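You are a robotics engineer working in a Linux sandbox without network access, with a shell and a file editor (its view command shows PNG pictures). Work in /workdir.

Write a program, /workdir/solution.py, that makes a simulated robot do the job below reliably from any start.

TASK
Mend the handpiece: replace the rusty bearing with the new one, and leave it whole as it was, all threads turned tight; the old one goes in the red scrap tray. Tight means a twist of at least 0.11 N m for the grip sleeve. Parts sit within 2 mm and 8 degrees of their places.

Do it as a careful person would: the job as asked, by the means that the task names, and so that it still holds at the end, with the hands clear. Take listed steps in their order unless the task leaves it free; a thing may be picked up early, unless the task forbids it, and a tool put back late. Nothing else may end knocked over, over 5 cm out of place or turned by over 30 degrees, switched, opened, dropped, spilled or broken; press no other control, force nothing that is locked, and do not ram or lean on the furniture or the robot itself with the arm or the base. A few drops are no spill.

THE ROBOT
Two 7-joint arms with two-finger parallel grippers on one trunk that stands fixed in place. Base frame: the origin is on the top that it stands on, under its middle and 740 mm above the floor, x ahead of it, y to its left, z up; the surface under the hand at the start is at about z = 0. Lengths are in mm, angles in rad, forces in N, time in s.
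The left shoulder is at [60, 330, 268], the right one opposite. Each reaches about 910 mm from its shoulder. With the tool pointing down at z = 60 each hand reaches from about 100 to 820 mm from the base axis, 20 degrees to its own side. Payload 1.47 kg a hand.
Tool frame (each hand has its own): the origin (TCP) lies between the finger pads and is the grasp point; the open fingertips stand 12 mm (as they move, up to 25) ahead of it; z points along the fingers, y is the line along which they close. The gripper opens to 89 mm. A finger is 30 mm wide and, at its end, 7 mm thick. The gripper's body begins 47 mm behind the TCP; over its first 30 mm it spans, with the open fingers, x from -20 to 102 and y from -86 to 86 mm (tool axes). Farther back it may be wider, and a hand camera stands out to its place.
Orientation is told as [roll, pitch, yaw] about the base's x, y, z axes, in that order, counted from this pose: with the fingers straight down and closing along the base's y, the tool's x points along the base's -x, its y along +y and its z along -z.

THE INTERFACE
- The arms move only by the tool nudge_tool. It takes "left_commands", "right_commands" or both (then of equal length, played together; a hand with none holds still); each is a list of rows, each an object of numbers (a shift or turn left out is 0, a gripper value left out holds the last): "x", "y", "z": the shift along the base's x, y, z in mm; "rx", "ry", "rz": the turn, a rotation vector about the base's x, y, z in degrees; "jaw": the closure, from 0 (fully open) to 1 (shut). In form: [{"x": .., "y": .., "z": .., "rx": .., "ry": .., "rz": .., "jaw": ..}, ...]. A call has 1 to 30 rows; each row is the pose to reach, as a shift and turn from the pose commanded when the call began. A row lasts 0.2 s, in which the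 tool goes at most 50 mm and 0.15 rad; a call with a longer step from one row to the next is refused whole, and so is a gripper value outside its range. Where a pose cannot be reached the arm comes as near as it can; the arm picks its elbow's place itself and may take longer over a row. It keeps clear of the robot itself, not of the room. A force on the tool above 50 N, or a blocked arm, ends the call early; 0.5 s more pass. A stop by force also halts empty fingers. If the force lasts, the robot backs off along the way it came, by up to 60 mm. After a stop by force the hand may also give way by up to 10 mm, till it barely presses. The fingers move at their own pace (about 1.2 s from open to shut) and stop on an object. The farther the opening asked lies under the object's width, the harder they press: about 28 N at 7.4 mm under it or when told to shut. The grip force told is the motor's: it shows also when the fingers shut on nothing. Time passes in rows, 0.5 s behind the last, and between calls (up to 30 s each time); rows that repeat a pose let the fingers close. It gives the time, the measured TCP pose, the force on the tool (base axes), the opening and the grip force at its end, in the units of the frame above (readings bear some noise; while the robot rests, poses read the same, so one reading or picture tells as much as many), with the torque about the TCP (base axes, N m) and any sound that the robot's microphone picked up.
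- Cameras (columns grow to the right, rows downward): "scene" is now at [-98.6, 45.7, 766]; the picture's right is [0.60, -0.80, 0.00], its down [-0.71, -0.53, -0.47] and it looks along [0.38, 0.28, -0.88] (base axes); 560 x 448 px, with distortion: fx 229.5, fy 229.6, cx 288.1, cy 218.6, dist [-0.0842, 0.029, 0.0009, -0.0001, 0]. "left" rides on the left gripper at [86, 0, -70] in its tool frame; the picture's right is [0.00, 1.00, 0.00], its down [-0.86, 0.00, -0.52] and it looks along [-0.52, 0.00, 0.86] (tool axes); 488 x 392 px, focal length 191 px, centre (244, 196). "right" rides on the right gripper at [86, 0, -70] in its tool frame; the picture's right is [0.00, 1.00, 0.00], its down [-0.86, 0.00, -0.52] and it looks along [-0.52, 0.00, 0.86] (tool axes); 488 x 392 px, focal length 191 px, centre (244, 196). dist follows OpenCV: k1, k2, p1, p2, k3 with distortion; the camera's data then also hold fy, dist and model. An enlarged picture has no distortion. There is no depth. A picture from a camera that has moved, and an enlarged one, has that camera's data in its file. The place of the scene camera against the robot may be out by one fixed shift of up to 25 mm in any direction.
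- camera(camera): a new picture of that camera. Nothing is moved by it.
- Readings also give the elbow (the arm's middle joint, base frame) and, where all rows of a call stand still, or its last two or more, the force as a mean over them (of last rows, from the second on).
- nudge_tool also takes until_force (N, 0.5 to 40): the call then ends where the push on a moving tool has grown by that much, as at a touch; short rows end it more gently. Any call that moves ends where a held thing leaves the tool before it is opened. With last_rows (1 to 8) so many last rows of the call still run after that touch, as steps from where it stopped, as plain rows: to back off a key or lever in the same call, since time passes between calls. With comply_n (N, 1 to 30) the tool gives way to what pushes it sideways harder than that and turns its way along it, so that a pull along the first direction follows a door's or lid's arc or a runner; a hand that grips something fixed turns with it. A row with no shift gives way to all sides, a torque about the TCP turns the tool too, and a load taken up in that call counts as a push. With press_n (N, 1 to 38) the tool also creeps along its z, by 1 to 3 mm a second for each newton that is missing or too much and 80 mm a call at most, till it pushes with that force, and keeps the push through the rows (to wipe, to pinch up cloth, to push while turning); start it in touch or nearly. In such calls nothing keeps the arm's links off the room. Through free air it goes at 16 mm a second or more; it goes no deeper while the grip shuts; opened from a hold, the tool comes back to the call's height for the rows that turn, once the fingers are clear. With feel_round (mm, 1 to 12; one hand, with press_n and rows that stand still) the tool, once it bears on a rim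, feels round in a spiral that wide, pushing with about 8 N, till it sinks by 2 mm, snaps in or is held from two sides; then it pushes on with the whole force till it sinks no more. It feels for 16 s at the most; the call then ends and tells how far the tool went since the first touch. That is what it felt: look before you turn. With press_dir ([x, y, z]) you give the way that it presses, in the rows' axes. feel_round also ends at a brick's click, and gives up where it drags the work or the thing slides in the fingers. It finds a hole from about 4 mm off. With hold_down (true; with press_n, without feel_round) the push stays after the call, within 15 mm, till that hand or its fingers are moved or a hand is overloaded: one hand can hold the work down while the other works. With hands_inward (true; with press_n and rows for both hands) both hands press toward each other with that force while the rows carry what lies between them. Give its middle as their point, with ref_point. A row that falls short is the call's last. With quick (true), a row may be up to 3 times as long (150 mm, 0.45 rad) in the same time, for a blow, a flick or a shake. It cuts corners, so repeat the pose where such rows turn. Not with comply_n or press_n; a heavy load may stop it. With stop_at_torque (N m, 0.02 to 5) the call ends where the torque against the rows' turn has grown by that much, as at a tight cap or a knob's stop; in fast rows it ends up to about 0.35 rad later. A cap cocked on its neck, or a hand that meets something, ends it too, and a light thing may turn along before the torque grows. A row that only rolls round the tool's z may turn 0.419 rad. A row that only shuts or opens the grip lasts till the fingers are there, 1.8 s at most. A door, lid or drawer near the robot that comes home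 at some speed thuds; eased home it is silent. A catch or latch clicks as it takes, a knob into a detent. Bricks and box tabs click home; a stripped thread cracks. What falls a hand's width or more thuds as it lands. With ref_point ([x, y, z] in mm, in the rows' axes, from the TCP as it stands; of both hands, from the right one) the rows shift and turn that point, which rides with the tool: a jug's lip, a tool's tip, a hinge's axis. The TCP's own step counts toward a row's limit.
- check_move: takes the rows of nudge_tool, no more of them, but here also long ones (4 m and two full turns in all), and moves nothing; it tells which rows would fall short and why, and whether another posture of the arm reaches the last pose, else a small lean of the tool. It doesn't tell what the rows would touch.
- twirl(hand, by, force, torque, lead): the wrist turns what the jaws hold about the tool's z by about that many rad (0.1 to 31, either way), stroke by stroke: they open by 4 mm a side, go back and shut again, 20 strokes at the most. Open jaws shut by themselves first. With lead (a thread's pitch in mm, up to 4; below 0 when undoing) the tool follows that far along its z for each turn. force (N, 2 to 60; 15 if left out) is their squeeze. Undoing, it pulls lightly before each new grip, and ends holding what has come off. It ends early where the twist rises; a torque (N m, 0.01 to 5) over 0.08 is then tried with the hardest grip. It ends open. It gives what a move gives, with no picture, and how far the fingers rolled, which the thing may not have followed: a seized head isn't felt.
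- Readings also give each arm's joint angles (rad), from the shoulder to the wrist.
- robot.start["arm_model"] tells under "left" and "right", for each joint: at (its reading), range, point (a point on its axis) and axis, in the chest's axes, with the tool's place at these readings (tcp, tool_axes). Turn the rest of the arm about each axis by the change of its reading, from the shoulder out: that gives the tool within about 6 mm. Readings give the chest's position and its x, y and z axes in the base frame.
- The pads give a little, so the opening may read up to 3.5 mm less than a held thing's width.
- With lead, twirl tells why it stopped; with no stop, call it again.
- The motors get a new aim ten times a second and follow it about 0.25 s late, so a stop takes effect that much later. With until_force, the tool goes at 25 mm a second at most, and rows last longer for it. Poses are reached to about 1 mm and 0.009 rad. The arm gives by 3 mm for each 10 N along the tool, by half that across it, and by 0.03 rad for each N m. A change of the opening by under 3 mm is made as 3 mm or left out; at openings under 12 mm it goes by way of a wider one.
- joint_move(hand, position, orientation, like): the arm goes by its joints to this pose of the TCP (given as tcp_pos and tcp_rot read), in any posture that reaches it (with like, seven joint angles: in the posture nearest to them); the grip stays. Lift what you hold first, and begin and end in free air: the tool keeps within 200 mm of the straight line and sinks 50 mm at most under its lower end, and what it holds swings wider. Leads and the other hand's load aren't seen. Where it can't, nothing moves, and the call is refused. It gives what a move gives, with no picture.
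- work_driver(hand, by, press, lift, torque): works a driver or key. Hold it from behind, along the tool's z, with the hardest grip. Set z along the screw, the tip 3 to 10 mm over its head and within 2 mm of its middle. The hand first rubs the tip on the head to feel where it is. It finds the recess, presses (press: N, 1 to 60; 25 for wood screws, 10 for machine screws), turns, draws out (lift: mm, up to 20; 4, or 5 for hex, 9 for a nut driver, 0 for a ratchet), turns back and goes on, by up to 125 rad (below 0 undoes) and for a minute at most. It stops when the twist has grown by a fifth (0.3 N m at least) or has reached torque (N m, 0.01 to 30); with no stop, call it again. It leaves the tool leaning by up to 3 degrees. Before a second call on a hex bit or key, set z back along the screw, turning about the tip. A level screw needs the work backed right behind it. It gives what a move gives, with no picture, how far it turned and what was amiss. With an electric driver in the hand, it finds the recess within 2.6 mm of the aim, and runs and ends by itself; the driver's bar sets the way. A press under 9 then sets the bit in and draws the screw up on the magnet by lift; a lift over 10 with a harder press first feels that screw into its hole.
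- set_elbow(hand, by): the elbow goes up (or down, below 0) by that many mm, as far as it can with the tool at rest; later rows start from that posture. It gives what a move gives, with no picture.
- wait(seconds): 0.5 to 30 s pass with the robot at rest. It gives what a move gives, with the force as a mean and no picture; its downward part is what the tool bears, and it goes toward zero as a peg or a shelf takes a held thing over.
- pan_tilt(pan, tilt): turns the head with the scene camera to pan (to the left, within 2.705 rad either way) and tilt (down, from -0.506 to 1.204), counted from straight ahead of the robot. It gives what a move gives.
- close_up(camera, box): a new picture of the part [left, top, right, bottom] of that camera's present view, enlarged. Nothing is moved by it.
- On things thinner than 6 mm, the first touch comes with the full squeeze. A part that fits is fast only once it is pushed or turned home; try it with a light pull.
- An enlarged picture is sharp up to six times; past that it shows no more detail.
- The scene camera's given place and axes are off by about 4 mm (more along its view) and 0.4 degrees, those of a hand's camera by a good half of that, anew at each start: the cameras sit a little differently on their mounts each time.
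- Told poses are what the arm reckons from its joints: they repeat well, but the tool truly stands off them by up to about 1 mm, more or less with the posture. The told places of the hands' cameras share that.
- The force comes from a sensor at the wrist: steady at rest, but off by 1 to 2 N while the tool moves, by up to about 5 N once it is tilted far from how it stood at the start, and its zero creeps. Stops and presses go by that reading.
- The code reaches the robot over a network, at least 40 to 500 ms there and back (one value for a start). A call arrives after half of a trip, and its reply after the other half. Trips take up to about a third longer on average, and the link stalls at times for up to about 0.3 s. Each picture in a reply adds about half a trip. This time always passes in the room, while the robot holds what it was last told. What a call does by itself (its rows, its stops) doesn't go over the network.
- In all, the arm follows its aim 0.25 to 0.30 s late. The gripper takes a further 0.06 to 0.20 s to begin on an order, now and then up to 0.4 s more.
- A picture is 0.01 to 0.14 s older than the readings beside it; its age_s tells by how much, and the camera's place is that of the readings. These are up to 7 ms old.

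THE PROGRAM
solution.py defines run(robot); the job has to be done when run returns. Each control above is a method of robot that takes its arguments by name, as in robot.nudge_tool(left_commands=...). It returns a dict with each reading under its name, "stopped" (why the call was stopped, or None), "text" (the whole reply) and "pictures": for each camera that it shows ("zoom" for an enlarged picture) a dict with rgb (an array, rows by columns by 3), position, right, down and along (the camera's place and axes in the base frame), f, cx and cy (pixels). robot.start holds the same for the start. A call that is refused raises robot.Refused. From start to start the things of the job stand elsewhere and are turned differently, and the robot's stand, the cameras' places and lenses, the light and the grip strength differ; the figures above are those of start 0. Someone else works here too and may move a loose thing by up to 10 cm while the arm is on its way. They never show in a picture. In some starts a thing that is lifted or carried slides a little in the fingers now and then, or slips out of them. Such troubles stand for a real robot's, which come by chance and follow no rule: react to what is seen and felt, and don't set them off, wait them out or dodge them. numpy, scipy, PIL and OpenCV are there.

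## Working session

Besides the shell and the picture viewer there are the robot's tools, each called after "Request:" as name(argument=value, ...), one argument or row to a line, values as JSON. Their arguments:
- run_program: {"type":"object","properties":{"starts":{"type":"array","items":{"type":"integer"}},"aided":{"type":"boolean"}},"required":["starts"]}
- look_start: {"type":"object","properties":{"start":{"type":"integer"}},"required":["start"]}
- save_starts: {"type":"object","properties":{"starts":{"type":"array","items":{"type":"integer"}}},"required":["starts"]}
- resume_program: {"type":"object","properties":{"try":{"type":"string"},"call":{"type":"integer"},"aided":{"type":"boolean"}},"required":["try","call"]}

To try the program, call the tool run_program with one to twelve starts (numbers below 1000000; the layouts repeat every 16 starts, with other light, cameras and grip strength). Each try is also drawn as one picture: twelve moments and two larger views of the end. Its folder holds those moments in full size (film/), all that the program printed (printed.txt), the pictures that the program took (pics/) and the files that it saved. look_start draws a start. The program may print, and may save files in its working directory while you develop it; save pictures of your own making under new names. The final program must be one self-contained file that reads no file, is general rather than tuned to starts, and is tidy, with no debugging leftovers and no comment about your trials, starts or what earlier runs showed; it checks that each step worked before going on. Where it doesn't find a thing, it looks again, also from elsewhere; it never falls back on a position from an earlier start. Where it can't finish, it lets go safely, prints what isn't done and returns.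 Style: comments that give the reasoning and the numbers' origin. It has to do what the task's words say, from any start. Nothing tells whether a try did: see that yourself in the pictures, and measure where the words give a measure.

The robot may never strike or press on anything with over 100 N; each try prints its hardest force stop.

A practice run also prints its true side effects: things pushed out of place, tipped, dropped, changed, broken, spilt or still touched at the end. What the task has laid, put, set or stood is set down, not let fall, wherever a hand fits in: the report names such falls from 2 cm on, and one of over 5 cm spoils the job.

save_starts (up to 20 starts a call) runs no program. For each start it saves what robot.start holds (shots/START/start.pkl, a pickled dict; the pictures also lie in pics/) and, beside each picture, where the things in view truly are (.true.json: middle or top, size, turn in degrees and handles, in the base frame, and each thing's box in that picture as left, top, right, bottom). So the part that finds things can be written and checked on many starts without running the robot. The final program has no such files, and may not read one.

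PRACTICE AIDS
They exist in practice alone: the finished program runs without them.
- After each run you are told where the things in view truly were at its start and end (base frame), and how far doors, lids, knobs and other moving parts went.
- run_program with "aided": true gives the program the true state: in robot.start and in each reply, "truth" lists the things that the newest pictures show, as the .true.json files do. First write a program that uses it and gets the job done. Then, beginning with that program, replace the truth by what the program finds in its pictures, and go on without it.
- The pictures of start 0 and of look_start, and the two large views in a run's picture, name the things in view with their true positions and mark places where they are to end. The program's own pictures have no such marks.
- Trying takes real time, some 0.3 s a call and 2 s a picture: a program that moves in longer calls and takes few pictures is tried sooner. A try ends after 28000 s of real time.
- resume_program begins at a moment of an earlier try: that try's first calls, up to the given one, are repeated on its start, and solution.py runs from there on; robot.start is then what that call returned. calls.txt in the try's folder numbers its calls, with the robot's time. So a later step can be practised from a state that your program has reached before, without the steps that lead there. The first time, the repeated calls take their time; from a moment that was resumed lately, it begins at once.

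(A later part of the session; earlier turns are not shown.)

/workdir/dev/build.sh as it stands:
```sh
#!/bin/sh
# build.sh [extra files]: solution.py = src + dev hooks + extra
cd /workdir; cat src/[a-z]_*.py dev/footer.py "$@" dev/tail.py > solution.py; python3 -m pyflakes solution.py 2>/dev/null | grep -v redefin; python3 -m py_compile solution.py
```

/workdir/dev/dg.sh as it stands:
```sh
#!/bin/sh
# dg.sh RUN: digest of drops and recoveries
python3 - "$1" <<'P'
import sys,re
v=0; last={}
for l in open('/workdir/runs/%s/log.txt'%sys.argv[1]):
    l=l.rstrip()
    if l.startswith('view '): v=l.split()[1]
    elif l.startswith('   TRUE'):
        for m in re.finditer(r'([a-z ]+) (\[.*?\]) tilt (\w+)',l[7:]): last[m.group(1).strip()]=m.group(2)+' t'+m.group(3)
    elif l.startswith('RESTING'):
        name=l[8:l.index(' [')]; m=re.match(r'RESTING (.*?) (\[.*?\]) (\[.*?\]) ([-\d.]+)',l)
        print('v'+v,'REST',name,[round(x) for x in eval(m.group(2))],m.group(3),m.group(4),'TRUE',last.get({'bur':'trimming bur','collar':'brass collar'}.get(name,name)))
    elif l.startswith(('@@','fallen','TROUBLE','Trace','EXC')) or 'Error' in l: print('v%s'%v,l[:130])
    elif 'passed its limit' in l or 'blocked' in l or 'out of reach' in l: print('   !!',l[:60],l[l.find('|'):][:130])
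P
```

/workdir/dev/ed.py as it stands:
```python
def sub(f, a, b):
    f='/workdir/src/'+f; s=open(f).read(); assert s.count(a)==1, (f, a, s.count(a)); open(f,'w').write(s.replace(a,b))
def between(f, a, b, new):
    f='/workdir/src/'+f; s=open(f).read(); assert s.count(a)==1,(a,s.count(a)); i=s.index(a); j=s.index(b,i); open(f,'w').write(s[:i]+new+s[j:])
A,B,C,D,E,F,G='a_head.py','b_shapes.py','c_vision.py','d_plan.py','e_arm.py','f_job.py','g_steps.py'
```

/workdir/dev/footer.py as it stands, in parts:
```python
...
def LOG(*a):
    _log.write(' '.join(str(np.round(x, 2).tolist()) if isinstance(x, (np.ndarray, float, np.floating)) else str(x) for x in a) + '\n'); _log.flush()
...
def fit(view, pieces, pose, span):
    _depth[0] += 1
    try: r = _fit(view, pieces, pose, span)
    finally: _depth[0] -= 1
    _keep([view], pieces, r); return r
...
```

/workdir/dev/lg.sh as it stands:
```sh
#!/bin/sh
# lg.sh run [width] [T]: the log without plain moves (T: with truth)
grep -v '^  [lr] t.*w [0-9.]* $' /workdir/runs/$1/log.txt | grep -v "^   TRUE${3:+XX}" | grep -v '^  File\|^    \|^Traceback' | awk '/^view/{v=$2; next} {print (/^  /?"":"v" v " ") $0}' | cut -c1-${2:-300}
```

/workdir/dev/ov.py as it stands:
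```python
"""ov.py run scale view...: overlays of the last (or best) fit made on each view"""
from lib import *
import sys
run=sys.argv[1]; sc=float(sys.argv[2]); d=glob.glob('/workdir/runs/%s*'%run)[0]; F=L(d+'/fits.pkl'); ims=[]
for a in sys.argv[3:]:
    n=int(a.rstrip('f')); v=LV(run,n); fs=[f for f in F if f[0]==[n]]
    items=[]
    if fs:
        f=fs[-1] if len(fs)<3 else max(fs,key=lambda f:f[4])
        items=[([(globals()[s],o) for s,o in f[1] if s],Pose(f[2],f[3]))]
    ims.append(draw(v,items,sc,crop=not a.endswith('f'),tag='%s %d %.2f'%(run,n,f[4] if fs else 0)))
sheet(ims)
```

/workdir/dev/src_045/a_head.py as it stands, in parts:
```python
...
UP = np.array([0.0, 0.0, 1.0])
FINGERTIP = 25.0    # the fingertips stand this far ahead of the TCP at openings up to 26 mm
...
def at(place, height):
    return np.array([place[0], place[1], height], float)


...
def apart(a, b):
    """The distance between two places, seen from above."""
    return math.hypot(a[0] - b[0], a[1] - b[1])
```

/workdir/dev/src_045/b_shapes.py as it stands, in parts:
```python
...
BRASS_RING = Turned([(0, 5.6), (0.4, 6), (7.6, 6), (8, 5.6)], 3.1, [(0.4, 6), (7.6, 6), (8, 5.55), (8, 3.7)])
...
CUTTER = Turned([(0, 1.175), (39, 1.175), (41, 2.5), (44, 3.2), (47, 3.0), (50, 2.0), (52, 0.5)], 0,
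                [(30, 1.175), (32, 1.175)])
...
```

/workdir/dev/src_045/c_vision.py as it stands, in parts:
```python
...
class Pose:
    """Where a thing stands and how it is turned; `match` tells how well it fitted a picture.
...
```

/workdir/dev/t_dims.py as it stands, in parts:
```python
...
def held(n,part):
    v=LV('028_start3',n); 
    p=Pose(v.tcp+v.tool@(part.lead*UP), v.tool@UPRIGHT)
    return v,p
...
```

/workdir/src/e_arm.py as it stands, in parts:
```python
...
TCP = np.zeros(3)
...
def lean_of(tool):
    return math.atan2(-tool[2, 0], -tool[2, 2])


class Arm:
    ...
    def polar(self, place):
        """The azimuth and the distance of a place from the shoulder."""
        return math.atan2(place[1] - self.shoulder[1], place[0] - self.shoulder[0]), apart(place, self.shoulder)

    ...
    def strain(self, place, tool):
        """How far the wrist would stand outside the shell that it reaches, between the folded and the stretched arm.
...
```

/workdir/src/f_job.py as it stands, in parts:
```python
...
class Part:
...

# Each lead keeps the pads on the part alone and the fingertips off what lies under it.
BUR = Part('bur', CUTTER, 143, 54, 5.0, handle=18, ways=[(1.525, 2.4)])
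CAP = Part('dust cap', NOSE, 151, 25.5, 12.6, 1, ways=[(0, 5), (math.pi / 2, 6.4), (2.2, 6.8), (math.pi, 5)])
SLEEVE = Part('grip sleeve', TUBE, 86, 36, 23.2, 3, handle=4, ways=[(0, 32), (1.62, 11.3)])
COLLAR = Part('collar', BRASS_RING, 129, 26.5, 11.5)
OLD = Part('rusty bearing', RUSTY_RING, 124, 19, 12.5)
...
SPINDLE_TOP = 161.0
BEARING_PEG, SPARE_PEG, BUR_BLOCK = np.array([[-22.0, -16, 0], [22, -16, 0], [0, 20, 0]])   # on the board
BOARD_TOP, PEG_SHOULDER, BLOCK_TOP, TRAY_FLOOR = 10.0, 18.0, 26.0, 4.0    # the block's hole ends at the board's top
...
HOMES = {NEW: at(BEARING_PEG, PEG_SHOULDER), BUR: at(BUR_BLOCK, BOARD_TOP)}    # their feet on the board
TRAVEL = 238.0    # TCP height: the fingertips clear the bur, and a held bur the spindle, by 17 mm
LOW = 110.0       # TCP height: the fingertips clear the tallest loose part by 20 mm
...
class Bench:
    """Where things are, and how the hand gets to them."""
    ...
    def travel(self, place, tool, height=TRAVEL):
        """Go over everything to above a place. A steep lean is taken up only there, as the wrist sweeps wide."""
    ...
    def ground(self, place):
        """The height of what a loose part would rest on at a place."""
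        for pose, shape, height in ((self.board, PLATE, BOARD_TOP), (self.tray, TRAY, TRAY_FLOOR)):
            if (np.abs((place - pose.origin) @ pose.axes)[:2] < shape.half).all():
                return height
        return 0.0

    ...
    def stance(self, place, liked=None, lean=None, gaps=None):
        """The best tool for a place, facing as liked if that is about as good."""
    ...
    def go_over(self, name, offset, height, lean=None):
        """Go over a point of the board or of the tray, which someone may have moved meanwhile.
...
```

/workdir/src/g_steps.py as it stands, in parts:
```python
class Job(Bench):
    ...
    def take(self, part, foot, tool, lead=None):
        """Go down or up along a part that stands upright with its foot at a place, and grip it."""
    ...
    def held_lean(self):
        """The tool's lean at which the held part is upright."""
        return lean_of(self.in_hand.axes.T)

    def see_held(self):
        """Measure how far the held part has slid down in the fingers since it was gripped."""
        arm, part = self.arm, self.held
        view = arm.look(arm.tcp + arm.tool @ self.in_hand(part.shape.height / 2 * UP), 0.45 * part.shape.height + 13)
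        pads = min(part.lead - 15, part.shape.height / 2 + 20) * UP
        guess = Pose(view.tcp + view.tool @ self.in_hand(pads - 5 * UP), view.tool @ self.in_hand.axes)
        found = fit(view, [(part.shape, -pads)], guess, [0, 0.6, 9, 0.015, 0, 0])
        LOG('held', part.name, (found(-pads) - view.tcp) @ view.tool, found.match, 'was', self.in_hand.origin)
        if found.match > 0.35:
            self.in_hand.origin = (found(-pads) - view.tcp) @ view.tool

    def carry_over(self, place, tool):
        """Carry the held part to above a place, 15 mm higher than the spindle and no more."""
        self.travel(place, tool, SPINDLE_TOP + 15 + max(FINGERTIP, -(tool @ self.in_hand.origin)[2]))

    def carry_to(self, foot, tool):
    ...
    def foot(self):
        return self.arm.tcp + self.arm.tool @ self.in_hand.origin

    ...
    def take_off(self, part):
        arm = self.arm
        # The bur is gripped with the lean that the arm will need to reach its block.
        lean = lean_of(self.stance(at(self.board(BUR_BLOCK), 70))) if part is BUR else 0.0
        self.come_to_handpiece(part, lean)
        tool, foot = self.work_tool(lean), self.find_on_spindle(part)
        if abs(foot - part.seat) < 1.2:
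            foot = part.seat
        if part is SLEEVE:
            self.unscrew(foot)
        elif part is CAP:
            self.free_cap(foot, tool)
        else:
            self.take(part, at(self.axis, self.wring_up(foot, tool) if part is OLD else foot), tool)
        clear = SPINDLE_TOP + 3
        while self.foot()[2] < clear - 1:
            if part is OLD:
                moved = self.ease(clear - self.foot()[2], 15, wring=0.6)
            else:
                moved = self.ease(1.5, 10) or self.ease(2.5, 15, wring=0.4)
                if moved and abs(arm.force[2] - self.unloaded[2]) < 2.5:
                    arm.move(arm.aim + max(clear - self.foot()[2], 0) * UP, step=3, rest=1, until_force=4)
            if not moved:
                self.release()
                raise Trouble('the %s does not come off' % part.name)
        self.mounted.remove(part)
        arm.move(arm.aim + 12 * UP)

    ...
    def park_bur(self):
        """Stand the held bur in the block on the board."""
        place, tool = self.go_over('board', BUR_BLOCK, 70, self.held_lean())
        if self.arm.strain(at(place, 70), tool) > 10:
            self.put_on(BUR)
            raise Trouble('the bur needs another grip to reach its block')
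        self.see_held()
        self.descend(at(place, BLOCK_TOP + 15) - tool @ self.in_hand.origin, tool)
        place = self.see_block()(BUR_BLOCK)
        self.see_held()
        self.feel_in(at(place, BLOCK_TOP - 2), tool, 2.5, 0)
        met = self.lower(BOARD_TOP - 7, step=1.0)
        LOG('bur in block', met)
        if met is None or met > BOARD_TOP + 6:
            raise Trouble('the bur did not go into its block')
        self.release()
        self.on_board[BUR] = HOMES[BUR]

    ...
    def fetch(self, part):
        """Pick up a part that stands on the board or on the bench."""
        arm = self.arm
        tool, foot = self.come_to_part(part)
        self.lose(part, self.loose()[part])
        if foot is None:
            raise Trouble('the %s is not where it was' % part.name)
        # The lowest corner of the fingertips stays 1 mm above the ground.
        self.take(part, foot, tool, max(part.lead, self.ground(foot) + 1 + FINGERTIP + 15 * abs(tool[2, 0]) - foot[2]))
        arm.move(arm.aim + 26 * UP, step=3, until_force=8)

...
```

```bash
cd /workdir && cat > /tmp/e.py <<'E'
from ed import *
sub(F, "# Each lead keeps the pads on the part alone and the fingertips off what lies under it.\nBUR = Part('bur', CUTTER, 143, 54,",
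       "# Each lead gives the deepest grip that keeps the pads on the part alone and the fingertips off what lies under it.\nBUR = Part('bur', CUTTER, 143, 48,")
sub(F, "COLLAR = Part('collar', BRASS_RING, 129, 26.5, 11.5)", "COLLAR = Part('collar', BRASS_RING, 129, 25.5, 11.8)")
sub(F, "TRAVEL = 238.0    # TCP height: the fingertips clear the bur, and a held bur the spindle, by 17 mm",
       "TRAVEL = 238.0    # TCP height: the fingertips clear the bur by 18 mm, and a held bur the spindle by 29 mm")
sub(G, '''        guess = Pose(view.tcp + view.tool @ self.in_hand(pads - 5 * UP), view.tool @ self.in_hand.axes)
        found = fit(view, [(part.shape, -pads)], guess, [0, 0.6, 9, 0.015, 0, 0])
''', '''        span = 12 if part.long else 9    # from 4 mm up to as far down as it can go without falling
        guess = Pose(view.tcp + view.tool @ self.in_hand(pads - (span - 4) * UP), view.tool @ self.in_hand.axes)
        found = fit(view, [(part.shape, -pads)], guess, [0, 0.6, span, 0.015, 0, 0])
''')
sub(G, '''        """Carry the held part to above a place, 15 mm higher than the spindle and no more."""
        self.travel(place, tool, SPINDLE_TOP + 15 + max(FINGERTIP, -(tool @ self.in_hand.origin)[2]))
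''', '''        """Carry the held part to above a place, just so high that it clears the spindle even if it slides."""
        clear = SPINDLE_TOP + (24 if self.held.long else 15)
        self.travel(place, tool, clear + max(FINGERTIP, -(tool @ self.in_hand.origin)[2]))
''')
sub(G, "lean_of(self.stance(at(self.board(BUR_BLOCK), 70)))", "lean_of(self.stance(self.board(HOMES[BUR]) + BUR.lead * UP))")
sub(G, '''        place, tool = self.go_over('board', BUR_BLOCK, 70, self.held_lean())
        if self.arm.strain(at(place, 70), tool) > 10:
''', '''        place, tool = self.go_over('board', BUR_BLOCK, BOARD_TOP + BUR.lead, self.held_lean())
        if self.arm.strain(at(place, BOARD_TOP + BUR.lead), tool) > 10:
''')
sub(G, '''        # The lowest corner of the fingertips stays 1 mm above the ground.
        self.take(part, foot, tool, max(part.lead, self.ground(foot) + 1 + FINGERTIP + 15 * abs(tool[2, 0]) - foot[2]))
''', '''        lowest = FINGERTIP + 15 * abs(tool[2, 0])    # the fingertips' lowest corner stays just off the ground
        self.take(part, foot, tool, max(part.lead, self.ground(foot) + 0.6 + lowest - foot[2]))
''')
E
./py /tmp/e.py && cat > /tmp/right.py <<'E'
_mc = Bench.measure_camera
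def _mc2(self):
    keep = self.arms
    if apart(self.board.origin, (347, 210)) < 20:
        LOG('@@ right arm forced')
        left = self.arms[0]; polar = left.polar; left.polar = lambda p: (polar(p)[0], 9999)
        try: return _mc(self)
        finally: del left.polar
    return _mc(self)
Bench.measure_camera = _mc2
E
dev/build.sh /tmp/right.py
```

```text
(no output)
```

Request:
run_program(
  starts=[75,73,64,72,57,13,76,77,78,79,41,7],
  aided=true,
)

```text
start 75: the program ran to its end; ended at 111 s after 77 calls; force stops 0; side effects: none; picture: runs/049_start75/film.png
truly, at the start (base frame, mm): trimming bur middle [265.0, 172.0, 169.0], turned -90.0 degrees; grip sleeve middle [265.0, 172.0, 118.0], turned -90.0 degrees; dust cap middle [265.0, 172.0, 156.0], turned -90.0 degrees; scrap top [228.0, 82.0, 4.0], turned 140.0 degrees; yellow lower cast middle [249.0, -57.0, 17.0], turned -90.0 degrees; red scrap tray middle [228.0, 82.0, 10.0], turned 140.0 degrees; parts board middle [347.0, 210.0, 13.0], turned -63.0 degrees; upper articulator frame middle [403.0, -100.0, 10.0], turned -90.0 degrees; handpiece leaflet middle [584.0, 172.0, 133.0], turned -90.0 degrees; black mounting plate middle [250.0, -152.0, 7.0], turned -90.0 degrees
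truly, at the end (base frame, mm): new bearing middle [323.0, 223.0, 21.0], turned -63.0 degrees; trimming bur middle [365.0, 220.0, 36.0], turned -97.0 degrees; grip sleeve middle [265.0, 172.0, 118.0], turned -90.0 degrees; dust cap middle [265.0, 172.0, 156.0], turned -90.0 degrees; scrap top [228.0, 82.0, 4.0], turned 140.0 degrees; parts board middle [347.0, 211.0, 13.0], turned -63.0 degrees; red scrap tray middle [228.0, 82.0, 10.0], turned 140.0 degrees; handpiece leaflet middle [584.0, 172.0, 133.0], turned -90.0 degrees
Stopped: the hand was stopped on its way to [154. 200. 238.]. Not done: take off the dust cap; take off the grip sleeve; take off the collar; take off the rusty bearing; fit the new bearing; fit the collar; fit the grip sleeve; fit the dust cap; fit the bur.

start 73: the program ran to its end; ended at 890 s after 453 calls; force stops 0; side effects: none; picture: runs/049_start73/film.png
truly, at the start (base frame, mm): trimming bur middle [165.0, 172.0, 169.0], turned -90.0 degrees; grip sleeve middle [165.0, 172.0, 118.0], turned -90.0 degrees; dust cap middle [165.0, 172.0, 156.0], turned -90.0 degrees; scrap top [223.0, 96.0, 4.0], turned -143.0 degrees; handpiece leaflet middle [507.0, 167.0, 133.0], turned -90.0 degrees; upper articulator frame middle [303.0, -100.0, 10.0], turned -90.0 degrees
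truly, at the end (base frame, mm): trimming bur middle [165.0, 172.0, 169.0], turned -36.0 degrees; grip sleeve middle [165.0, 172.0, 118.0], turned -53.0 degrees; dust cap middle [165.0, 172.0, 156.0], turned -100.0 degrees; scrap top [223.0, 96.0, 4.0], turned -143.0 degrees; red scrap tray middle [223.0, 96.0, 10.0], turned -143.0 degrees; parts board middle [70.0, 180.0, 13.0], turned -84.0 degrees; guide pin middle [314.0, -554.0, 61.0], turned -90.0 degrees; plaster mould middle [155.0, -651.0, 14.0], turned -90.0 degrees; gold flask bottom middle [155.0, -773.0, 17.0], turned -90.0 degrees; yellow lower cast middle [149.0, -57.0, 17.0], turned -90.0 degrees
Done: the new bearing is in, the handpiece is whole and tight, the old bearing is in the tray.

start 64: the program ran to its end; ended at 888 s after 471 calls; force stops 0; side effects: none; picture: runs/049_start64/film.png
truly, at the start (base frame, mm): new bearing middle [158.0, 237.0, 21.0], turned -82.0 degrees; trimming bur middle [265.0, 172.0, 169.0], turned -90.0 degrees; grip sleeve middle [265.0, 172.0, 118.0], turned -90.0 degrees; dust cap middle [265.0, 172.0, 156.0], turned -90.0 degrees; scrap top [225.0, 88.0, 4.0], turned -18.0 degrees; red scrap tray middle [225.0, 88.0, 10.0], turned -18.0 degrees; yellow lower cast middle [249.0, -57.0, 17.0], turned -90.0 degrees; handpiece leaflet middle [584.0, 172.0, 133.0], turned -90.0 degrees; upper articulator frame middle [403.0, -100.0, 10.0], turned -90.0 degrees; black mounting plate middle [250.0, -152.0, 7.0], turned -90.0 degrees; parts board middle [177.0, 218.0, 13.0], turned -82.0 degrees
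truly, at the end (base frame, mm): new bearing middle [265.0, 172.0, 127.0], turned -75.0 degrees; trimming bur middle [265.0, 172.0, 169.0], turned -102.0 degrees; grip sleeve middle [265.0, 172.0, 118.0], turned 12.0 degrees; dust cap middle [265.0, 172.0, 156.0], turned -89.0 degrees; scrap top [225.0, 88.0, 4.0], turned -18.0 degrees; red scrap tray middle [225.0, 88.0, 10.0], turned -18.0 degrees; parts board middle [178.0, 217.0, 13.0], turned -82.0 degrees; handpiece leaflet middle [584.0, 172.0, 133.0], turned -90.0 degrees; yellow lower cast middle [249.0, -57.0, 17.0], turned -90.0 degrees
Done: the new bearing is in, the handpiece is whole and tight, the old bearing is in the tray.

start 72: the program ran to its end; ended at 1107 s after 631 calls; force stops 0; side effects: none; picture: runs/049_start72/film.png
truly, at the start (base frame, mm): new bearing middle [211.0, 295.0, 21.0], turned -84.0 degrees; trimming bur middle [265.0, 172.0, 169.0], turned -90.0 degrees; grip sleeve middle [265.0, 172.0, 118.0], turned -90.0 degrees; dust cap middle [265.0, 172.0, 156.0], turned -90.0 degrees; scrap top [302.0, 82.0, 4.0], turned -132.0 degrees; parts board middle [229.0, 275.0, 13.0], turned -84.0 degrees; red scrap tray middle [302.0, 82.0, 10.0], turned -132.0 degrees; yellow lower cast middle [249.0, -57.0, 17.0], turned -90.0 degrees
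truly, at the end (base frame, mm): new bearing middle [265.0, 172.0, 127.0], turned -110.0 degrees; trimming bur middle [265.0, 172.0, 169.0], turned -59.0 degrees; grip sleeve middle [265.0, 172.0, 118.0], turned -70.0 degrees; dust cap middle [265.0, 172.0, 156.0], turned 35.0 degrees; scrap top [302.0, 82.0, 4.0], turned -132.0 degrees; red scrap tray middle [302.0, 82.0, 10.0], turned -132.0 degrees; parts board middle [230.0, 275.0, 13.0], turned -84.0 degrees; handpiece leaflet middle [584.0, 172.0, 133.0], turned -90.0 degrees
Done: the new bearing is in, the handpiece is whole and tight, the old bearing is in the tray.

start 57: the program ran to its end; ended at 1106 s after 559 calls; force stops 0; side effects: none; picture: runs/049_start57/film.png
truly, at the start (base frame, mm): trimming bur middle [165.0, 172.0, 169.0], turned -90.0 degrees; grip sleeve middle [165.0, 172.0, 118.0], turned -90.0 degrees; dust cap middle [165.0, 172.0, 156.0], turned -90.0 degrees; scrap top [223.0, 96.0, 4.0], turned -143.0 degrees; handpiece leaflet middle [507.0, 167.0, 133.0], turned -90.0 degrees
truly, at the end (base frame, mm): trimming bur middle [165.0, 172.0, 169.0], turned -35.0 degrees; grip sleeve middle [165.0, 172.0, 118.0], turned -90.0 degrees; dust cap middle [165.0, 172.0, 156.0], turned -84.0 degrees; scrap top [223.0, 96.0, 4.0], turned -143.0 degrees; red scrap tray middle [223.0, 96.0, 10.0], turned -143.0 degrees; parts board middle [70.0, 180.0, 13.0], turned -84.0 degrees; guide pin middle [314.0, -554.0, 61.0], turned -90.0 degrees; plaster mould middle [155.0, -651.0, 14.0], turned -90.0 degrees; gold flask bottom middle [155.0, -773.0, 17.0], turned -90.0 degrees; yellow lower cast middle [149.0, -57.0, 17.0], turned -90.0 degrees
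Done: the new bearing is in, the handpiece is whole and tight, the old bearing is in the tray.

start 13: the program ran to its end; ended at 903 s after 447 calls; force stops 0; side effects: none; picture: runs/049_start13/film.png
truly, at the start (base frame, mm): trimming bur middle [265.0, 222.0, 169.0], turned -90.0 degrees; grip sleeve middle [265.0, 222.0, 118.0], turned -90.0 degrees; dust cap middle [265.0, 222.0, 156.0], turned -90.0 degrees; scrap top [351.0, 201.0, 4.0], turned -133.0 degrees; parts board middle [310.0, 336.0, 13.0], turned -105.0 degrees; yellow lower cast middle [249.0, -7.0, 17.0], turned -90.0 degrees
truly, at the end (base frame, mm): trimming bur middle [265.0, 222.0, 169.0], turned -95.0 degrees; grip sleeve middle [265.0, 222.0, 118.0], turned -88.0 degrees; dust cap middle [265.0, 222.0, 156.0], turned -97.0 degrees; scrap top [351.0, 201.0, 4.0], turned -133.0 degrees; red scrap tray middle [351.0, 201.0, 10.0], turned -133.0 degrees; parts board middle [311.0, 337.0, 13.0], turned -104.0 degrees; handpiece leaflet middle [584.0, 222.0, 133.0], turned -90.0 degrees
Done: the new bearing is in, the handpiece is whole and tight, the old bearing is in the tray.

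start 76: the program ran to its end; ended at 973 s after 461 calls; force stops 0; side effects: none; picture: runs/049_start76/film.png
truly, at the start (base frame, mm): new bearing middle [356.0, 242.0, 21.0], turned -85.0 degrees; trimming bur middle [265.0, 172.0, 169.0], turned -90.0 degrees; grip sleeve middle [265.0, 172.0, 118.0], turned -90.0 degrees; dust cap middle [265.0, 172.0, 156.0], turned -90.0 degrees; scrap top [265.0, 59.0, 4.0], turned -90.0 degrees; handpiece leaflet middle [584.0, 172.0, 133.0], turned -90.0 degrees; upper articulator frame middle [403.0, -100.0, 10.0], turned -90.0 degrees; red scrap tray middle [265.0, 59.0, 10.0], turned -90.0 degrees; yellow lower cast middle [249.0, -57.0, 17.0], turned -90.0 degrees; parts board middle [374.0, 221.0, 13.0], turned -85.0 degrees; black mounting plate middle [250.0, -152.0, 7.0], turned -90.0 degrees
truly, at the end (base frame, mm): new bearing middle [265.0, 172.0, 127.0], turned -93.0 degrees; trimming bur middle [265.0, 172.0, 169.0], turned -105.0 degrees; grip sleeve middle [265.0, 172.0, 118.0], turned -131.0 degrees; dust cap middle [265.0, 172.0, 156.0], turned -108.0 degrees; scrap top [265.0, 59.0, 4.0], turned -90.0 degrees; red scrap tray middle [265.0, 59.0, 10.0], turned -90.0 degrees; parts board middle [374.0, 221.0, 13.0], turned -85.0 degrees; handpiece leaflet middle [584.0, 172.0, 133.0], turned -90.0 degrees
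Done: the new bearing is in, the handpiece is whole and tight, the old bearing is in the tray.

start 77: the program ran to its end; ended at 1018 s after 489 calls; force stops 0; side effects: none; picture: runs/049_start77/film.png
truly, at the start (base frame, mm): new bearing middle [300.0, 362.0, 21.0], turned -105.0 degrees; trimming bur middle [265.0, 222.0, 169.0], turned -90.0 degrees; grip sleeve middle [265.0, 222.0, 118.0], turned -90.0 degrees; dust cap middle [265.0, 222.0, 156.0], turned -90.0 degrees; scrap top [351.0, 201.0, 4.0], turned -133.0 degrees; handpiece leaflet middle [584.0, 222.0, 133.0], turned -90.0 degrees; upper articulator frame middle [403.0, -50.0, 10.0], turned -90.0 degrees; red scrap tray middle [351.0, 201.0, 10.0], turned -133.0 degrees; yellow lower cast middle [249.0, -7.0, 17.0], turned -90.0 degrees; parts board middle [310.0, 336.0, 13.0], turned -105.0 degrees; black mounting plate middle [250.0, -102.0, 7.0], turned -90.0 degrees
truly, at the end (base frame, mm): new bearing middle [265.0, 222.0, 127.0], turned -67.0 degrees; trimming bur middle [265.0, 222.0, 169.0], turned -92.0 degrees; grip sleeve middle [265.0, 222.0, 118.0], turned -50.0 degrees; dust cap middle [265.0, 222.0, 156.0], turned -113.0 degrees; scrap top [351.0, 201.0, 4.0], turned -133.0 degrees; red scrap tray middle [351.0, 201.0, 10.0], turned -133.0 degrees; parts board middle [311.0, 336.0, 13.0], turned -105.0 degrees; handpiece leaflet middle [584.0, 222.0, 133.0], turned -90.0 degrees
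Done: the new bearing is in, the handpiece is whole and tight, the old bearing is in the tray.

start 78: the program ran to its end; ended at 980 s after 457 calls; force stops 0; side effects: none; picture: runs/049_start78/film.png
truly, at the start (base frame, mm): new bearing middle [234.0, 321.0, 21.0], turned -109.0 degrees; trimming bur middle [265.0, 172.0, 169.0], turned -90.0 degrees; grip sleeve middle [265.0, 172.0, 118.0], turned -90.0 degrees; dust cap middle [265.0, 172.0, 156.0], turned -90.0 degrees; scrap top [199.0, 114.0, 4.0], turned -81.0 degrees; yellow lower cast middle [249.0, -57.0, 17.0], turned -90.0 degrees; red scrap tray middle [199.0, 114.0, 10.0], turned -81.0 degrees; upper articulator frame middle [403.0, -100.0, 10.0], turned -90.0 degrees; handpiece leaflet middle [584.0, 172.0, 133.0], turned -90.0 degrees; black mounting plate middle [250.0, -152.0, 7.0], turned -90.0 degrees
truly, at the end (base frame, mm): trimming bur middle [265.0, 172.0, 169.0], turned -96.0 degrees; grip sleeve middle [265.0, 172.0, 118.0], turned -72.0 degrees; dust cap middle [265.0, 172.0, 156.0], turned -89.0 degrees; scrap top [199.0, 114.0, 4.0], turned -81.0 degrees; red scrap tray middle [199.0, 114.0, 10.0], turned -81.0 degrees; parts board middle [242.0, 295.0, 13.0], turned -109.0 degrees; handpiece leaflet middle [584.0, 172.0, 133.0], turned -90.0 degrees
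Done: the new bearing is in, the handpiece is whole and tight, the old bearing is in the tray.

start 79: the program ran to its end; ended at 1561 s after 761 calls; force stops 0; side effects: none; picture: runs/049_start79/film.png
truly, at the start (base frame, mm): new bearing middle [191.0, 319.0, 21.0], turned -93.0 degrees; trimming bur middle [265.0, 172.0, 169.0], turned -90.0 degrees; grip sleeve middle [265.0, 172.0, 118.0], turned -90.0 degrees; dust cap middle [265.0, 172.0, 156.0], turned -90.0 degrees; scrap top [351.0, 194.0, 4.0], turned -9.0 degrees
truly, at the end (base frame, mm): trimming bur middle [265.0, 172.0, 169.0], turned -102.0 degrees; grip sleeve middle [265.0, 172.0, 118.0], turned -78.0 degrees; dust cap middle [265.0, 172.0, 156.0], turned -89.0 degrees; scrap top [351.0, 194.0, 4.0], turned -9.0 degrees; red scrap tray middle [351.0, 194.0, 10.0], turned -9.0 degrees; parts board middle [206.0, 296.0, 13.0], turned -93.0 degrees; handpiece leaflet middle [584.0, 172.0, 133.0], turned -90.0 degrees; yellow lower cast middle [249.0, -57.0, 17.0], turned -90.0 degrees
Done: the new bearing is in, the handpiece is whole and tight, the old bearing is in the tray.

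start 41: the program ran to its end; ended at 992 s after 452 calls; force stops 0; side effects: none; picture: runs/049_start41/film.png
truly, at the start (base frame, mm): trimming bur middle [165.0, 172.0, 169.0], turned -90.0 degrees; grip sleeve middle [165.0, 172.0, 118.0], turned -90.0 degrees; dust cap middle [165.0, 172.0, 156.0], turned -90.0 degrees; scrap top [223.0, 96.0, 4.0], turned -143.0 degrees; handpiece leaflet middle [507.0, 167.0, 133.0], turned -90.0 degrees; red scrap tray middle [223.0, 96.0, 10.0], turned -143.0 degrees; upper articulator frame middle [303.0, -100.0, 10.0], turned -90.0 degrees; yellow lower cast middle [149.0, -57.0, 17.0], turned -90.0 degrees
truly, at the end (base frame, mm): trimming bur middle [165.0, 172.0, 169.0], turned -34.0 degrees; grip sleeve middle [165.0, 172.0, 118.0], turned -69.0 degrees; dust cap middle [165.0, 172.0, 156.0], turned -91.0 degrees; scrap top [223.0, 96.0, 4.0], turned -143.0 degrees; red scrap tray middle [223.0, 96.0, 10.0], turned -143.0 degrees; parts board middle [70.0, 180.0, 13.0], turned -84.0 degrees; plaster mould middle [155.0, -651.0, 14.0], turned -90.0 degrees; guide pin middle [314.0, -554.0, 61.0], turned -90.0 degrees; gold flask bottom middle [155.0, -773.0, 17.0], turned -90.0 degrees; yellow lower cast middle [149.0, -57.0, 17.0], turned -90.0 degrees
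Done: the new bearing is in, the handpiece is whole and tight, the old bearing is in the tray.

start 7: the program ran to its end; ended at 906 s after 447 calls; force stops 0; side effects: none; picture: runs/049_start7/film.png
truly, at the start (base frame, mm): trimming bur middle [265.0, 172.0, 169.0], turned -90.0 degrees; grip sleeve middle [265.0, 172.0, 118.0], turned -90.0 degrees; dust cap middle [265.0, 172.0, 156.0], turned -90.0 degrees; scrap top [233.0, 79.0, 4.0], turned -176.0 degrees
truly, at the end (base frame, mm): trimming bur middle [265.0, 172.0, 169.0], turned -105.0 degrees; grip sleeve middle [265.0, 172.0, 118.0], turned -25.0 degrees; dust cap middle [265.0, 172.0, 156.0], turned -108.0 degrees; scrap top [233.0, 79.0, 4.0], turned -176.0 degrees; red scrap tray middle [233.0, 79.0, 10.0], turned -176.0 degrees; parts board middle [405.0, 163.0, 13.0], turned -128.0 degrees
Done: the new bearing is in, the handpiece is whole and tight, the old bearing is in the tray.
```

```bash
cd /workdir && for s in 75 72 57 79 77 73 64 13 41 7; do echo "== $s"; dev/dg.sh 049_start$s | cut -c1-200| head -24; grep "^held" runs/049_start$s/log.txt | python3 -c "
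import sys,re
for l in sys.stdin:
    m=re.match(r'held (.*?) (\[.*?\]) ([-\d.]+) was (\[.*?\])',l); a,b=eval(m.group(2)),eval(m.group(4))
    if abs(a[2]-b[2])>1.6 or float(m.group(3))<0.45: print('    ',l.strip()[:100])
" | head -6; done; grep "reach" runs/049_start75/log.txt | head -2 | cut -c1-400
```

```text
== 75
v4 @@ right arm forced
   !!   r t95 c59 [262.2, 219.9, 238.0] b119 tilt [4.0, 0.0] F [0. )
v18 TROUBLE the hand was stopped on its way to [154. 200. 238.]
   !!   r t98 c62 [262.3, 220.0, 238.0] b119 tilt [4.0, -0.0] F [0 )
v19 TROUBLE the hand was stopped on its way to [154. 200. 238.]
   !!   r t100 c65 [262.3, 220.0, 238.0] b119 tilt [4.0, -0.0] F [ )
v20 TROUBLE the hand was stopped on its way to [154. 200. 238.]
   !!   r t102 c68 [262.3, 220.0, 238.0] b119 tilt [4.0, -0.0] F [ )
v21 TROUBLE the hand was stopped on its way to [154. 200. 238.]
   !!   r t105 c71 [262.3, 220.0, 238.0] b119 tilt [4.0, -0.0] F [ )
v22 TROUBLE the hand was stopped on its way to [154. 200. 238.]
   !!   r t107 c74 [262.3, 220.0, 238.0] b119 tilt [4.0, -0.0] F [ )
v23 TROUBLE the hand was stopped on its way to [154. 200. 238.]
== 72
v31 TROUBLE the part has left the fingers
v38 REST collar [330, 296, 5] [-0.51, 0.86, 0.0] 0.87 TRUE [330, 296, 6] t90
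v39 TROUBLE the fingers took hold of more than the collar
v46 REST collar [330, 296, 6] [-0.5, 0.86, -0.0] 0.9 TRUE [330, 296, 6] t90
v47 fallen collar lonely False plumb True squared True ahead -1.0
v53 REST collar [331, 320, 4] [0.0, -0.0, 1.0] 0.9 TRUE [331, 320, 4] t0
     held bur [1.02, -1.46, 50.33] 0.74 was [0.95, -0.0, 48.5]
== 57
v46 TROUBLE the collar is not where it was
v53 REST collar [319, 118, 4] [-0.0, -0.01, 1.0] 0.77 TRUE [319, 118, 4] t0
v54 fallen collar lonely False plumb True squared True ahead 0.0
v60 REST collar [342, 219, 4] [-0.0, -0.0, 1.0] 0.78 TRUE [342, 219, 4] t0
     held bur [10.17, -0.78, 62.07] 0.41 was [6.47, -0.0, 46.98]
== 79
v40 TROUBLE the new bearing is not where it was
v50 REST new bearing [184, 467, 6] [0.72, -0.69, -0.0] 0.25 TRUE [192, 319, 21] t0
v55 REST new bearing [159, 172, 7] [0.94, -0.34, 0.02] 0.05 TRUE [192, 319, 21] t0
v66 REST new bearing [196, 383, 3] [-0.0, 1.0, -0.09] 0.42 TRUE [192, 319, 21] t0
v69 REST new bearing [311, 205, 10] [-0.99, 0.16, -0.05] 0.36 TRUE [192, 319, 21] t0
v76 REST new bearing [241, 436, 6] [-0.4, 0.92, -0.0] 0.3 TRUE [192, 319, 21] t0
v79 REST new bearing [114, 425, 5] [-0.84, 0.54, 0.0] 0.28 TRUE [192, 319, 21] t0
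v86 REST new bearing [119, 318, 5] [0.98, -0.17, -0.06] 0.36 TRUE [192, 319, 21] t0
v92 REST new bearing [-126, 342, 6] [-0.01, 1.0, -0.0] 0.27 TRUE [192, 319, 21] t0
v95 REST new bearing [13, 383, 3] [-0.11, 0.99, -0.06] 0.26 TRUE [192, 319, 21] t0
v101 REST new bearing [191, 319, 13] [-0.0, 0.0, 1.0] 0.59 TRUE [192, 319, 21] t0
v102 fallen new bearing lonely False plumb False squared True ahead -0.32
v108 REST new bearing [408, 87, 2] [0.03, 0.0, 1.0] 0.68 TRUE [407, 87, 3] t0
v112 TROUBLE the new bearing is not where it was
v119 REST new bearing [351, 80, 2] [0.04, 0.01, 1.0] 0.73 TRUE [351, 80, 3] t0
v120 fallen new bearing lonely False plumb True squared True ahead 0.01
v126 REST new bearing [403, 100, 2] [-0.0, 0.0, 1.0] 0.75 TRUE [403, 100, 3] t0
== 77
v58 TROUBLE the dust cap is not where it was
v65 REST dust cap [273, 90, 5] [-0.01, 0.0, 1.0] 0.67 TRUE [273, 91, 5] t0
== 73
     held rusty bearing [0.52, -0.0, 16.46] 0.75 was [0.53, -0.0, 18.97]
== 64
== 13
     held grip sleeve [0.0, -0.26, 34.71] 0.81 was [0.0, -0.0, 36.4]
     held rusty bearing [-0.22, -0.07, 17.3] 0.74 was [-0.22, -0.0, 19.26]
== 41
== 7
  r t95 c59 [262.2, 219.9, 238.0] b119 tilt [4.0, 0.0] F [0.2, -0.2, 0.1] q137 [1.0, 0.3, -0.8] w 18.9 right hand out of reach, approached as far as the arm can: row 9 (row 9: the arm would meet the other arm; short by 7.0 mm and 0.07 rad)
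  r t98 c62 [262.3, 220.0, 238.0] b119 tilt [4.0, -0.0] F [0.1, -0.1, 0.2] q137 [1.0, 0.3, -0.8] w 18.9 right hand out of reach, approached as far as the arm can: row 1 (row 1: the arm would meet the other arm; short by 11.0 mm and 0.122 rad)
```

```bash
cd /workdir && dev/lg.sh 049_start79 200 | awk '/install new/,/v45/' | head -24; grep -h "^standing new" runs/04[3-9]_*/log.txt | awk '{print $NF}' | sort -n | tr '\n' ' '; echo; L=$(grep -n "took hold" runs/049_start72/log.txt | cut -d: -f1); sed -n "$((L-14)),$((L))p" runs/049_start72/log.txt | cut -c1-150;  dev/lg.sh 049_start57 200 | tail -22
```

```text
v37 ==== step install new bearing 5
v37 stance [191.86, 318.84, 37.0] -0.46 0.32 -0.92 11.84 11.84
v38 board again [207.86, 296.84, 0.0] 0.89
v39 board fits [0.16, 0.16, 0.65, 0.18]
v40 standing new bearing [192.11, 318.52, 18.0] [0.3, -0.56, 0.0] 0.33
v40 TROUBLE the new bearing is not where it was
v41 ==== step install new bearing 4
v42 stance [191.81, 319.09, 37.0] -0.46 0.32 -0.92 11.85 11.85
v43 board again [207.81, 297.09, 0.0] 0.9
v44 board fits [0.16, 0.18, 0.67, 0.19]
v45 standing new bearing [192.32, 318.31, 18.0] [0.5, -0.6, 0.0] 0.32
v113 ==== step install new bearing 3
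v116 speck [351.54, 78.88, 0.0] [351.44, 78.89, 2.5] 0.88
v119 RESTING new bearing [351.17, 80.08, 1.86] [0.04, 0.01, 1.0] 0.73 [0.6, 0.24, 0.18, 0.16, 0.2, 0.72, 0.09, 0.08, -0.01, -0.02, 0.73, 0.19, 0.19, 0.17, 0.17]
v120 stance [351.17, 80.08, 25.0] -0.46 0.0 -0.92 45.32 30
v120 tips 0.1 shift -8
v120 fallen new bearing lonely False plumb True squared True ahead 0.01
v120 spot cost 162.98 [408.0, 94.0]
v120 stance [408.0, 94.0, 19.0] -2.15 -0.0 -1.35 19.81 19.81
v121 stance [408.0, 94.0, 19.0] -0.31 -0.0 -2.33 33.85 10.17
v121 set down new bearing -0.63 0.0
v123 speck [402.0, 100.0, 0.0] [403.0, 99.33, 2.5] 0.73
v126 RESTING new bearing [403.42, 99.98, 1.92] [-0.0, 0.0, 1.0] 0.75 [0.75, 0.22, 0.2, 0.13, 0.18, 0.74, 0.04, 0.05, 0.05, 0.06, 0.74, 0.18, 0.18, 0.14, 0.17]
v127 stance [403.42, 99.98, 25.0] -0.31 0.0 -0.61 21.08 14.12
0.01 0.32 0.33 0.54 0.59 0.7 0.71 0.72 0.79 0.82 0.82 0.82 0.84 0.85 0.85 0.85 0.85 0.85 0.85 0.87 0.87 0.87 0.87 0.87 0.88 0.88 0.88 0.89 0.89 0.9 0.9 0.9 0.91 0.91 0.91 0.92 0.92 0.93 0.93 0.94 
  l t392 c225 [325.4, 303.2, 110.3] b120 tilt [1.0, -2.0] F [-0.8, 0.0, 0.0] q137 [-0.3, 0.4, 2.0] w 20.8 
  l t395 c226 [325.6, 302.6, 60.4] b120 tilt [3.0, -1.0] F [-0.9, -0.1, 0.4] q137 [-0.3, 0.5, 2.0] w 20.8 
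  l t398 c227 [326.0, 303.0, 28.6] b120 tilt [1.0, -2.0] F [-0.7, 0.0, 0.0] q137 [-0.3, 0.5, 2.0] w 20.8 
  l t400 c228 [326.2, 302.9, 25.3] b120 tilt [3.0, -1.0] F [-0.6, 0.0, 0.2] q137 [-0.3, 0.5, 2.0] w 20.8 
tips 0.3 shift -8
  l t401 c229 [326.2, 303.2, 26.1] b120 tilt [3.0, -1.0] F [-0.7, 0.4, -0.1] q137 [-0.3, 0.5, 2.0] w 20.8 
  l t403 c230 [326.3, 303.1, 26.1] b120 tilt [3.0, -1.0] F [-0.6, 0.2, 0.1] q137 [-0.3, 0.5, 2.0] w 20.8 
  l t404 c231 [326.3, 303.1, 26.1] b120 tilt [3.0, -1.0] F [-0.9, 0.0, -0.3] q137 [-0.3, 0.5, 2.0] w 12.0 
   TRUE brass collar [330, 296, 19] tilt 90
  l t406 c232 [325.8, 302.9, 40.1] b120 tilt [3.0, -1.0] F [-0.8, -0.1, -0.2] q137 [-0.3, 0.5, 2.0] w 12.0 
  l t408 c233 [325.7, 302.9, 40.0] b120 tilt [3.0, -1.0] F [-0.5, 0.1, -0.5] q137 [-0.3, 0.5, 2.0] w 12.0 
   TRUE brass collar [330, 296, 6] tilt 90
  l t413 c234 [326.0, 302.9, 26.2] b120 tilt [3.0, -1.0] F [-0.8, 0.1, 0.1] q137 [-0.3, 0.5, 2.0] w 12.0 
  l t414 c235 [326.0, 302.9, 26.1] b120 tilt [3.0, -1.0] F [-0.8, 0.0, 0.2] q137 [-0.3, 0.5, 2.0] w 25.6 
TROUBLE the fingers took hold of more than the collar
v80 ease 0.0 186.6:0.2(1) 186.5:2.0(1) 186.5:4.3(2) 186.4:6.7(4) 186.3:10.4(3) 186.3:12.5(4) 186.2:14.5(5) 186.2:15.9(3) 186.2:18.1(4) 186.1:20.2(5) 186.1:22.9(4) 185.4:24.1(5)
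v80 pressed -0.6 True
v80 #### state 1 call 493 fit the bur
v80 ==== step install bur 5
v80 stance [89.73, 182.34, 58.0] -0.61 0.24 -1.23 -7.57 -1.51
v81 board again [67.73, 180.34, 0.0] 0.92
v82 board fits [0.15, 0.16, 0.55, 0.21]
v83 standing bur [89.87, 182.4, 10.0] [0.25, 0.1, 0.0] 0.75
v84 block [0.23, 0.07, 0.0] 0.44
v84 stance [165.09, 171.88, 120.0] 0.0 0.24 -0.0 30.0 30
v85 held bur [10.17, -0.78, 62.07] 0.41 was [6.47, -0.0, 46.98]
v86 axis [0.2, -0.12, -0.0] 0.77
v86 entry bur [0.0, -0.0, 0.0] 160.79
v86 ease 0.39 223.5:0.8(0) 223.7:2.9(0) 223.4:4.7(0) 223.6:7.5(0)
v87 held bur [10.07, 0.23, 61.69] 0.61 was [10.17, -0.78, 62.07]
v87 entry bur [0.55, -0.83, 0.0] 160.9
v87 ease 0.39 223.2:0.6(1) 222.2:0.1(1) 221.2:-0.1(0) 219.2:0.1(1)
v87 ease 0.29 214.5:0.2(0) 214.5:2.4(1) 212.6:0.4(1) 211.7:2.9(2) 209.8:0.0(1)
v87 ease 0.29 209.6:1.0(1) 209.5:2.7(2) 207.4:0.1(0) 206.2:2.1(3) 204.8:0.1(1)
v87 ease 0.0 205.2:0.2(1) 205.2:2.7(2) 205.2:5.3(3) 205.2:7.9(4)
v87 down bur 142.91
v88 height bur [-0.08, -0.05, 143.25] 0.72
```

```bash
cd /workdir && ./py dev/ov.py 049_start79 1.0 38 39 40 43 && echo ok
```

```text
ok
```

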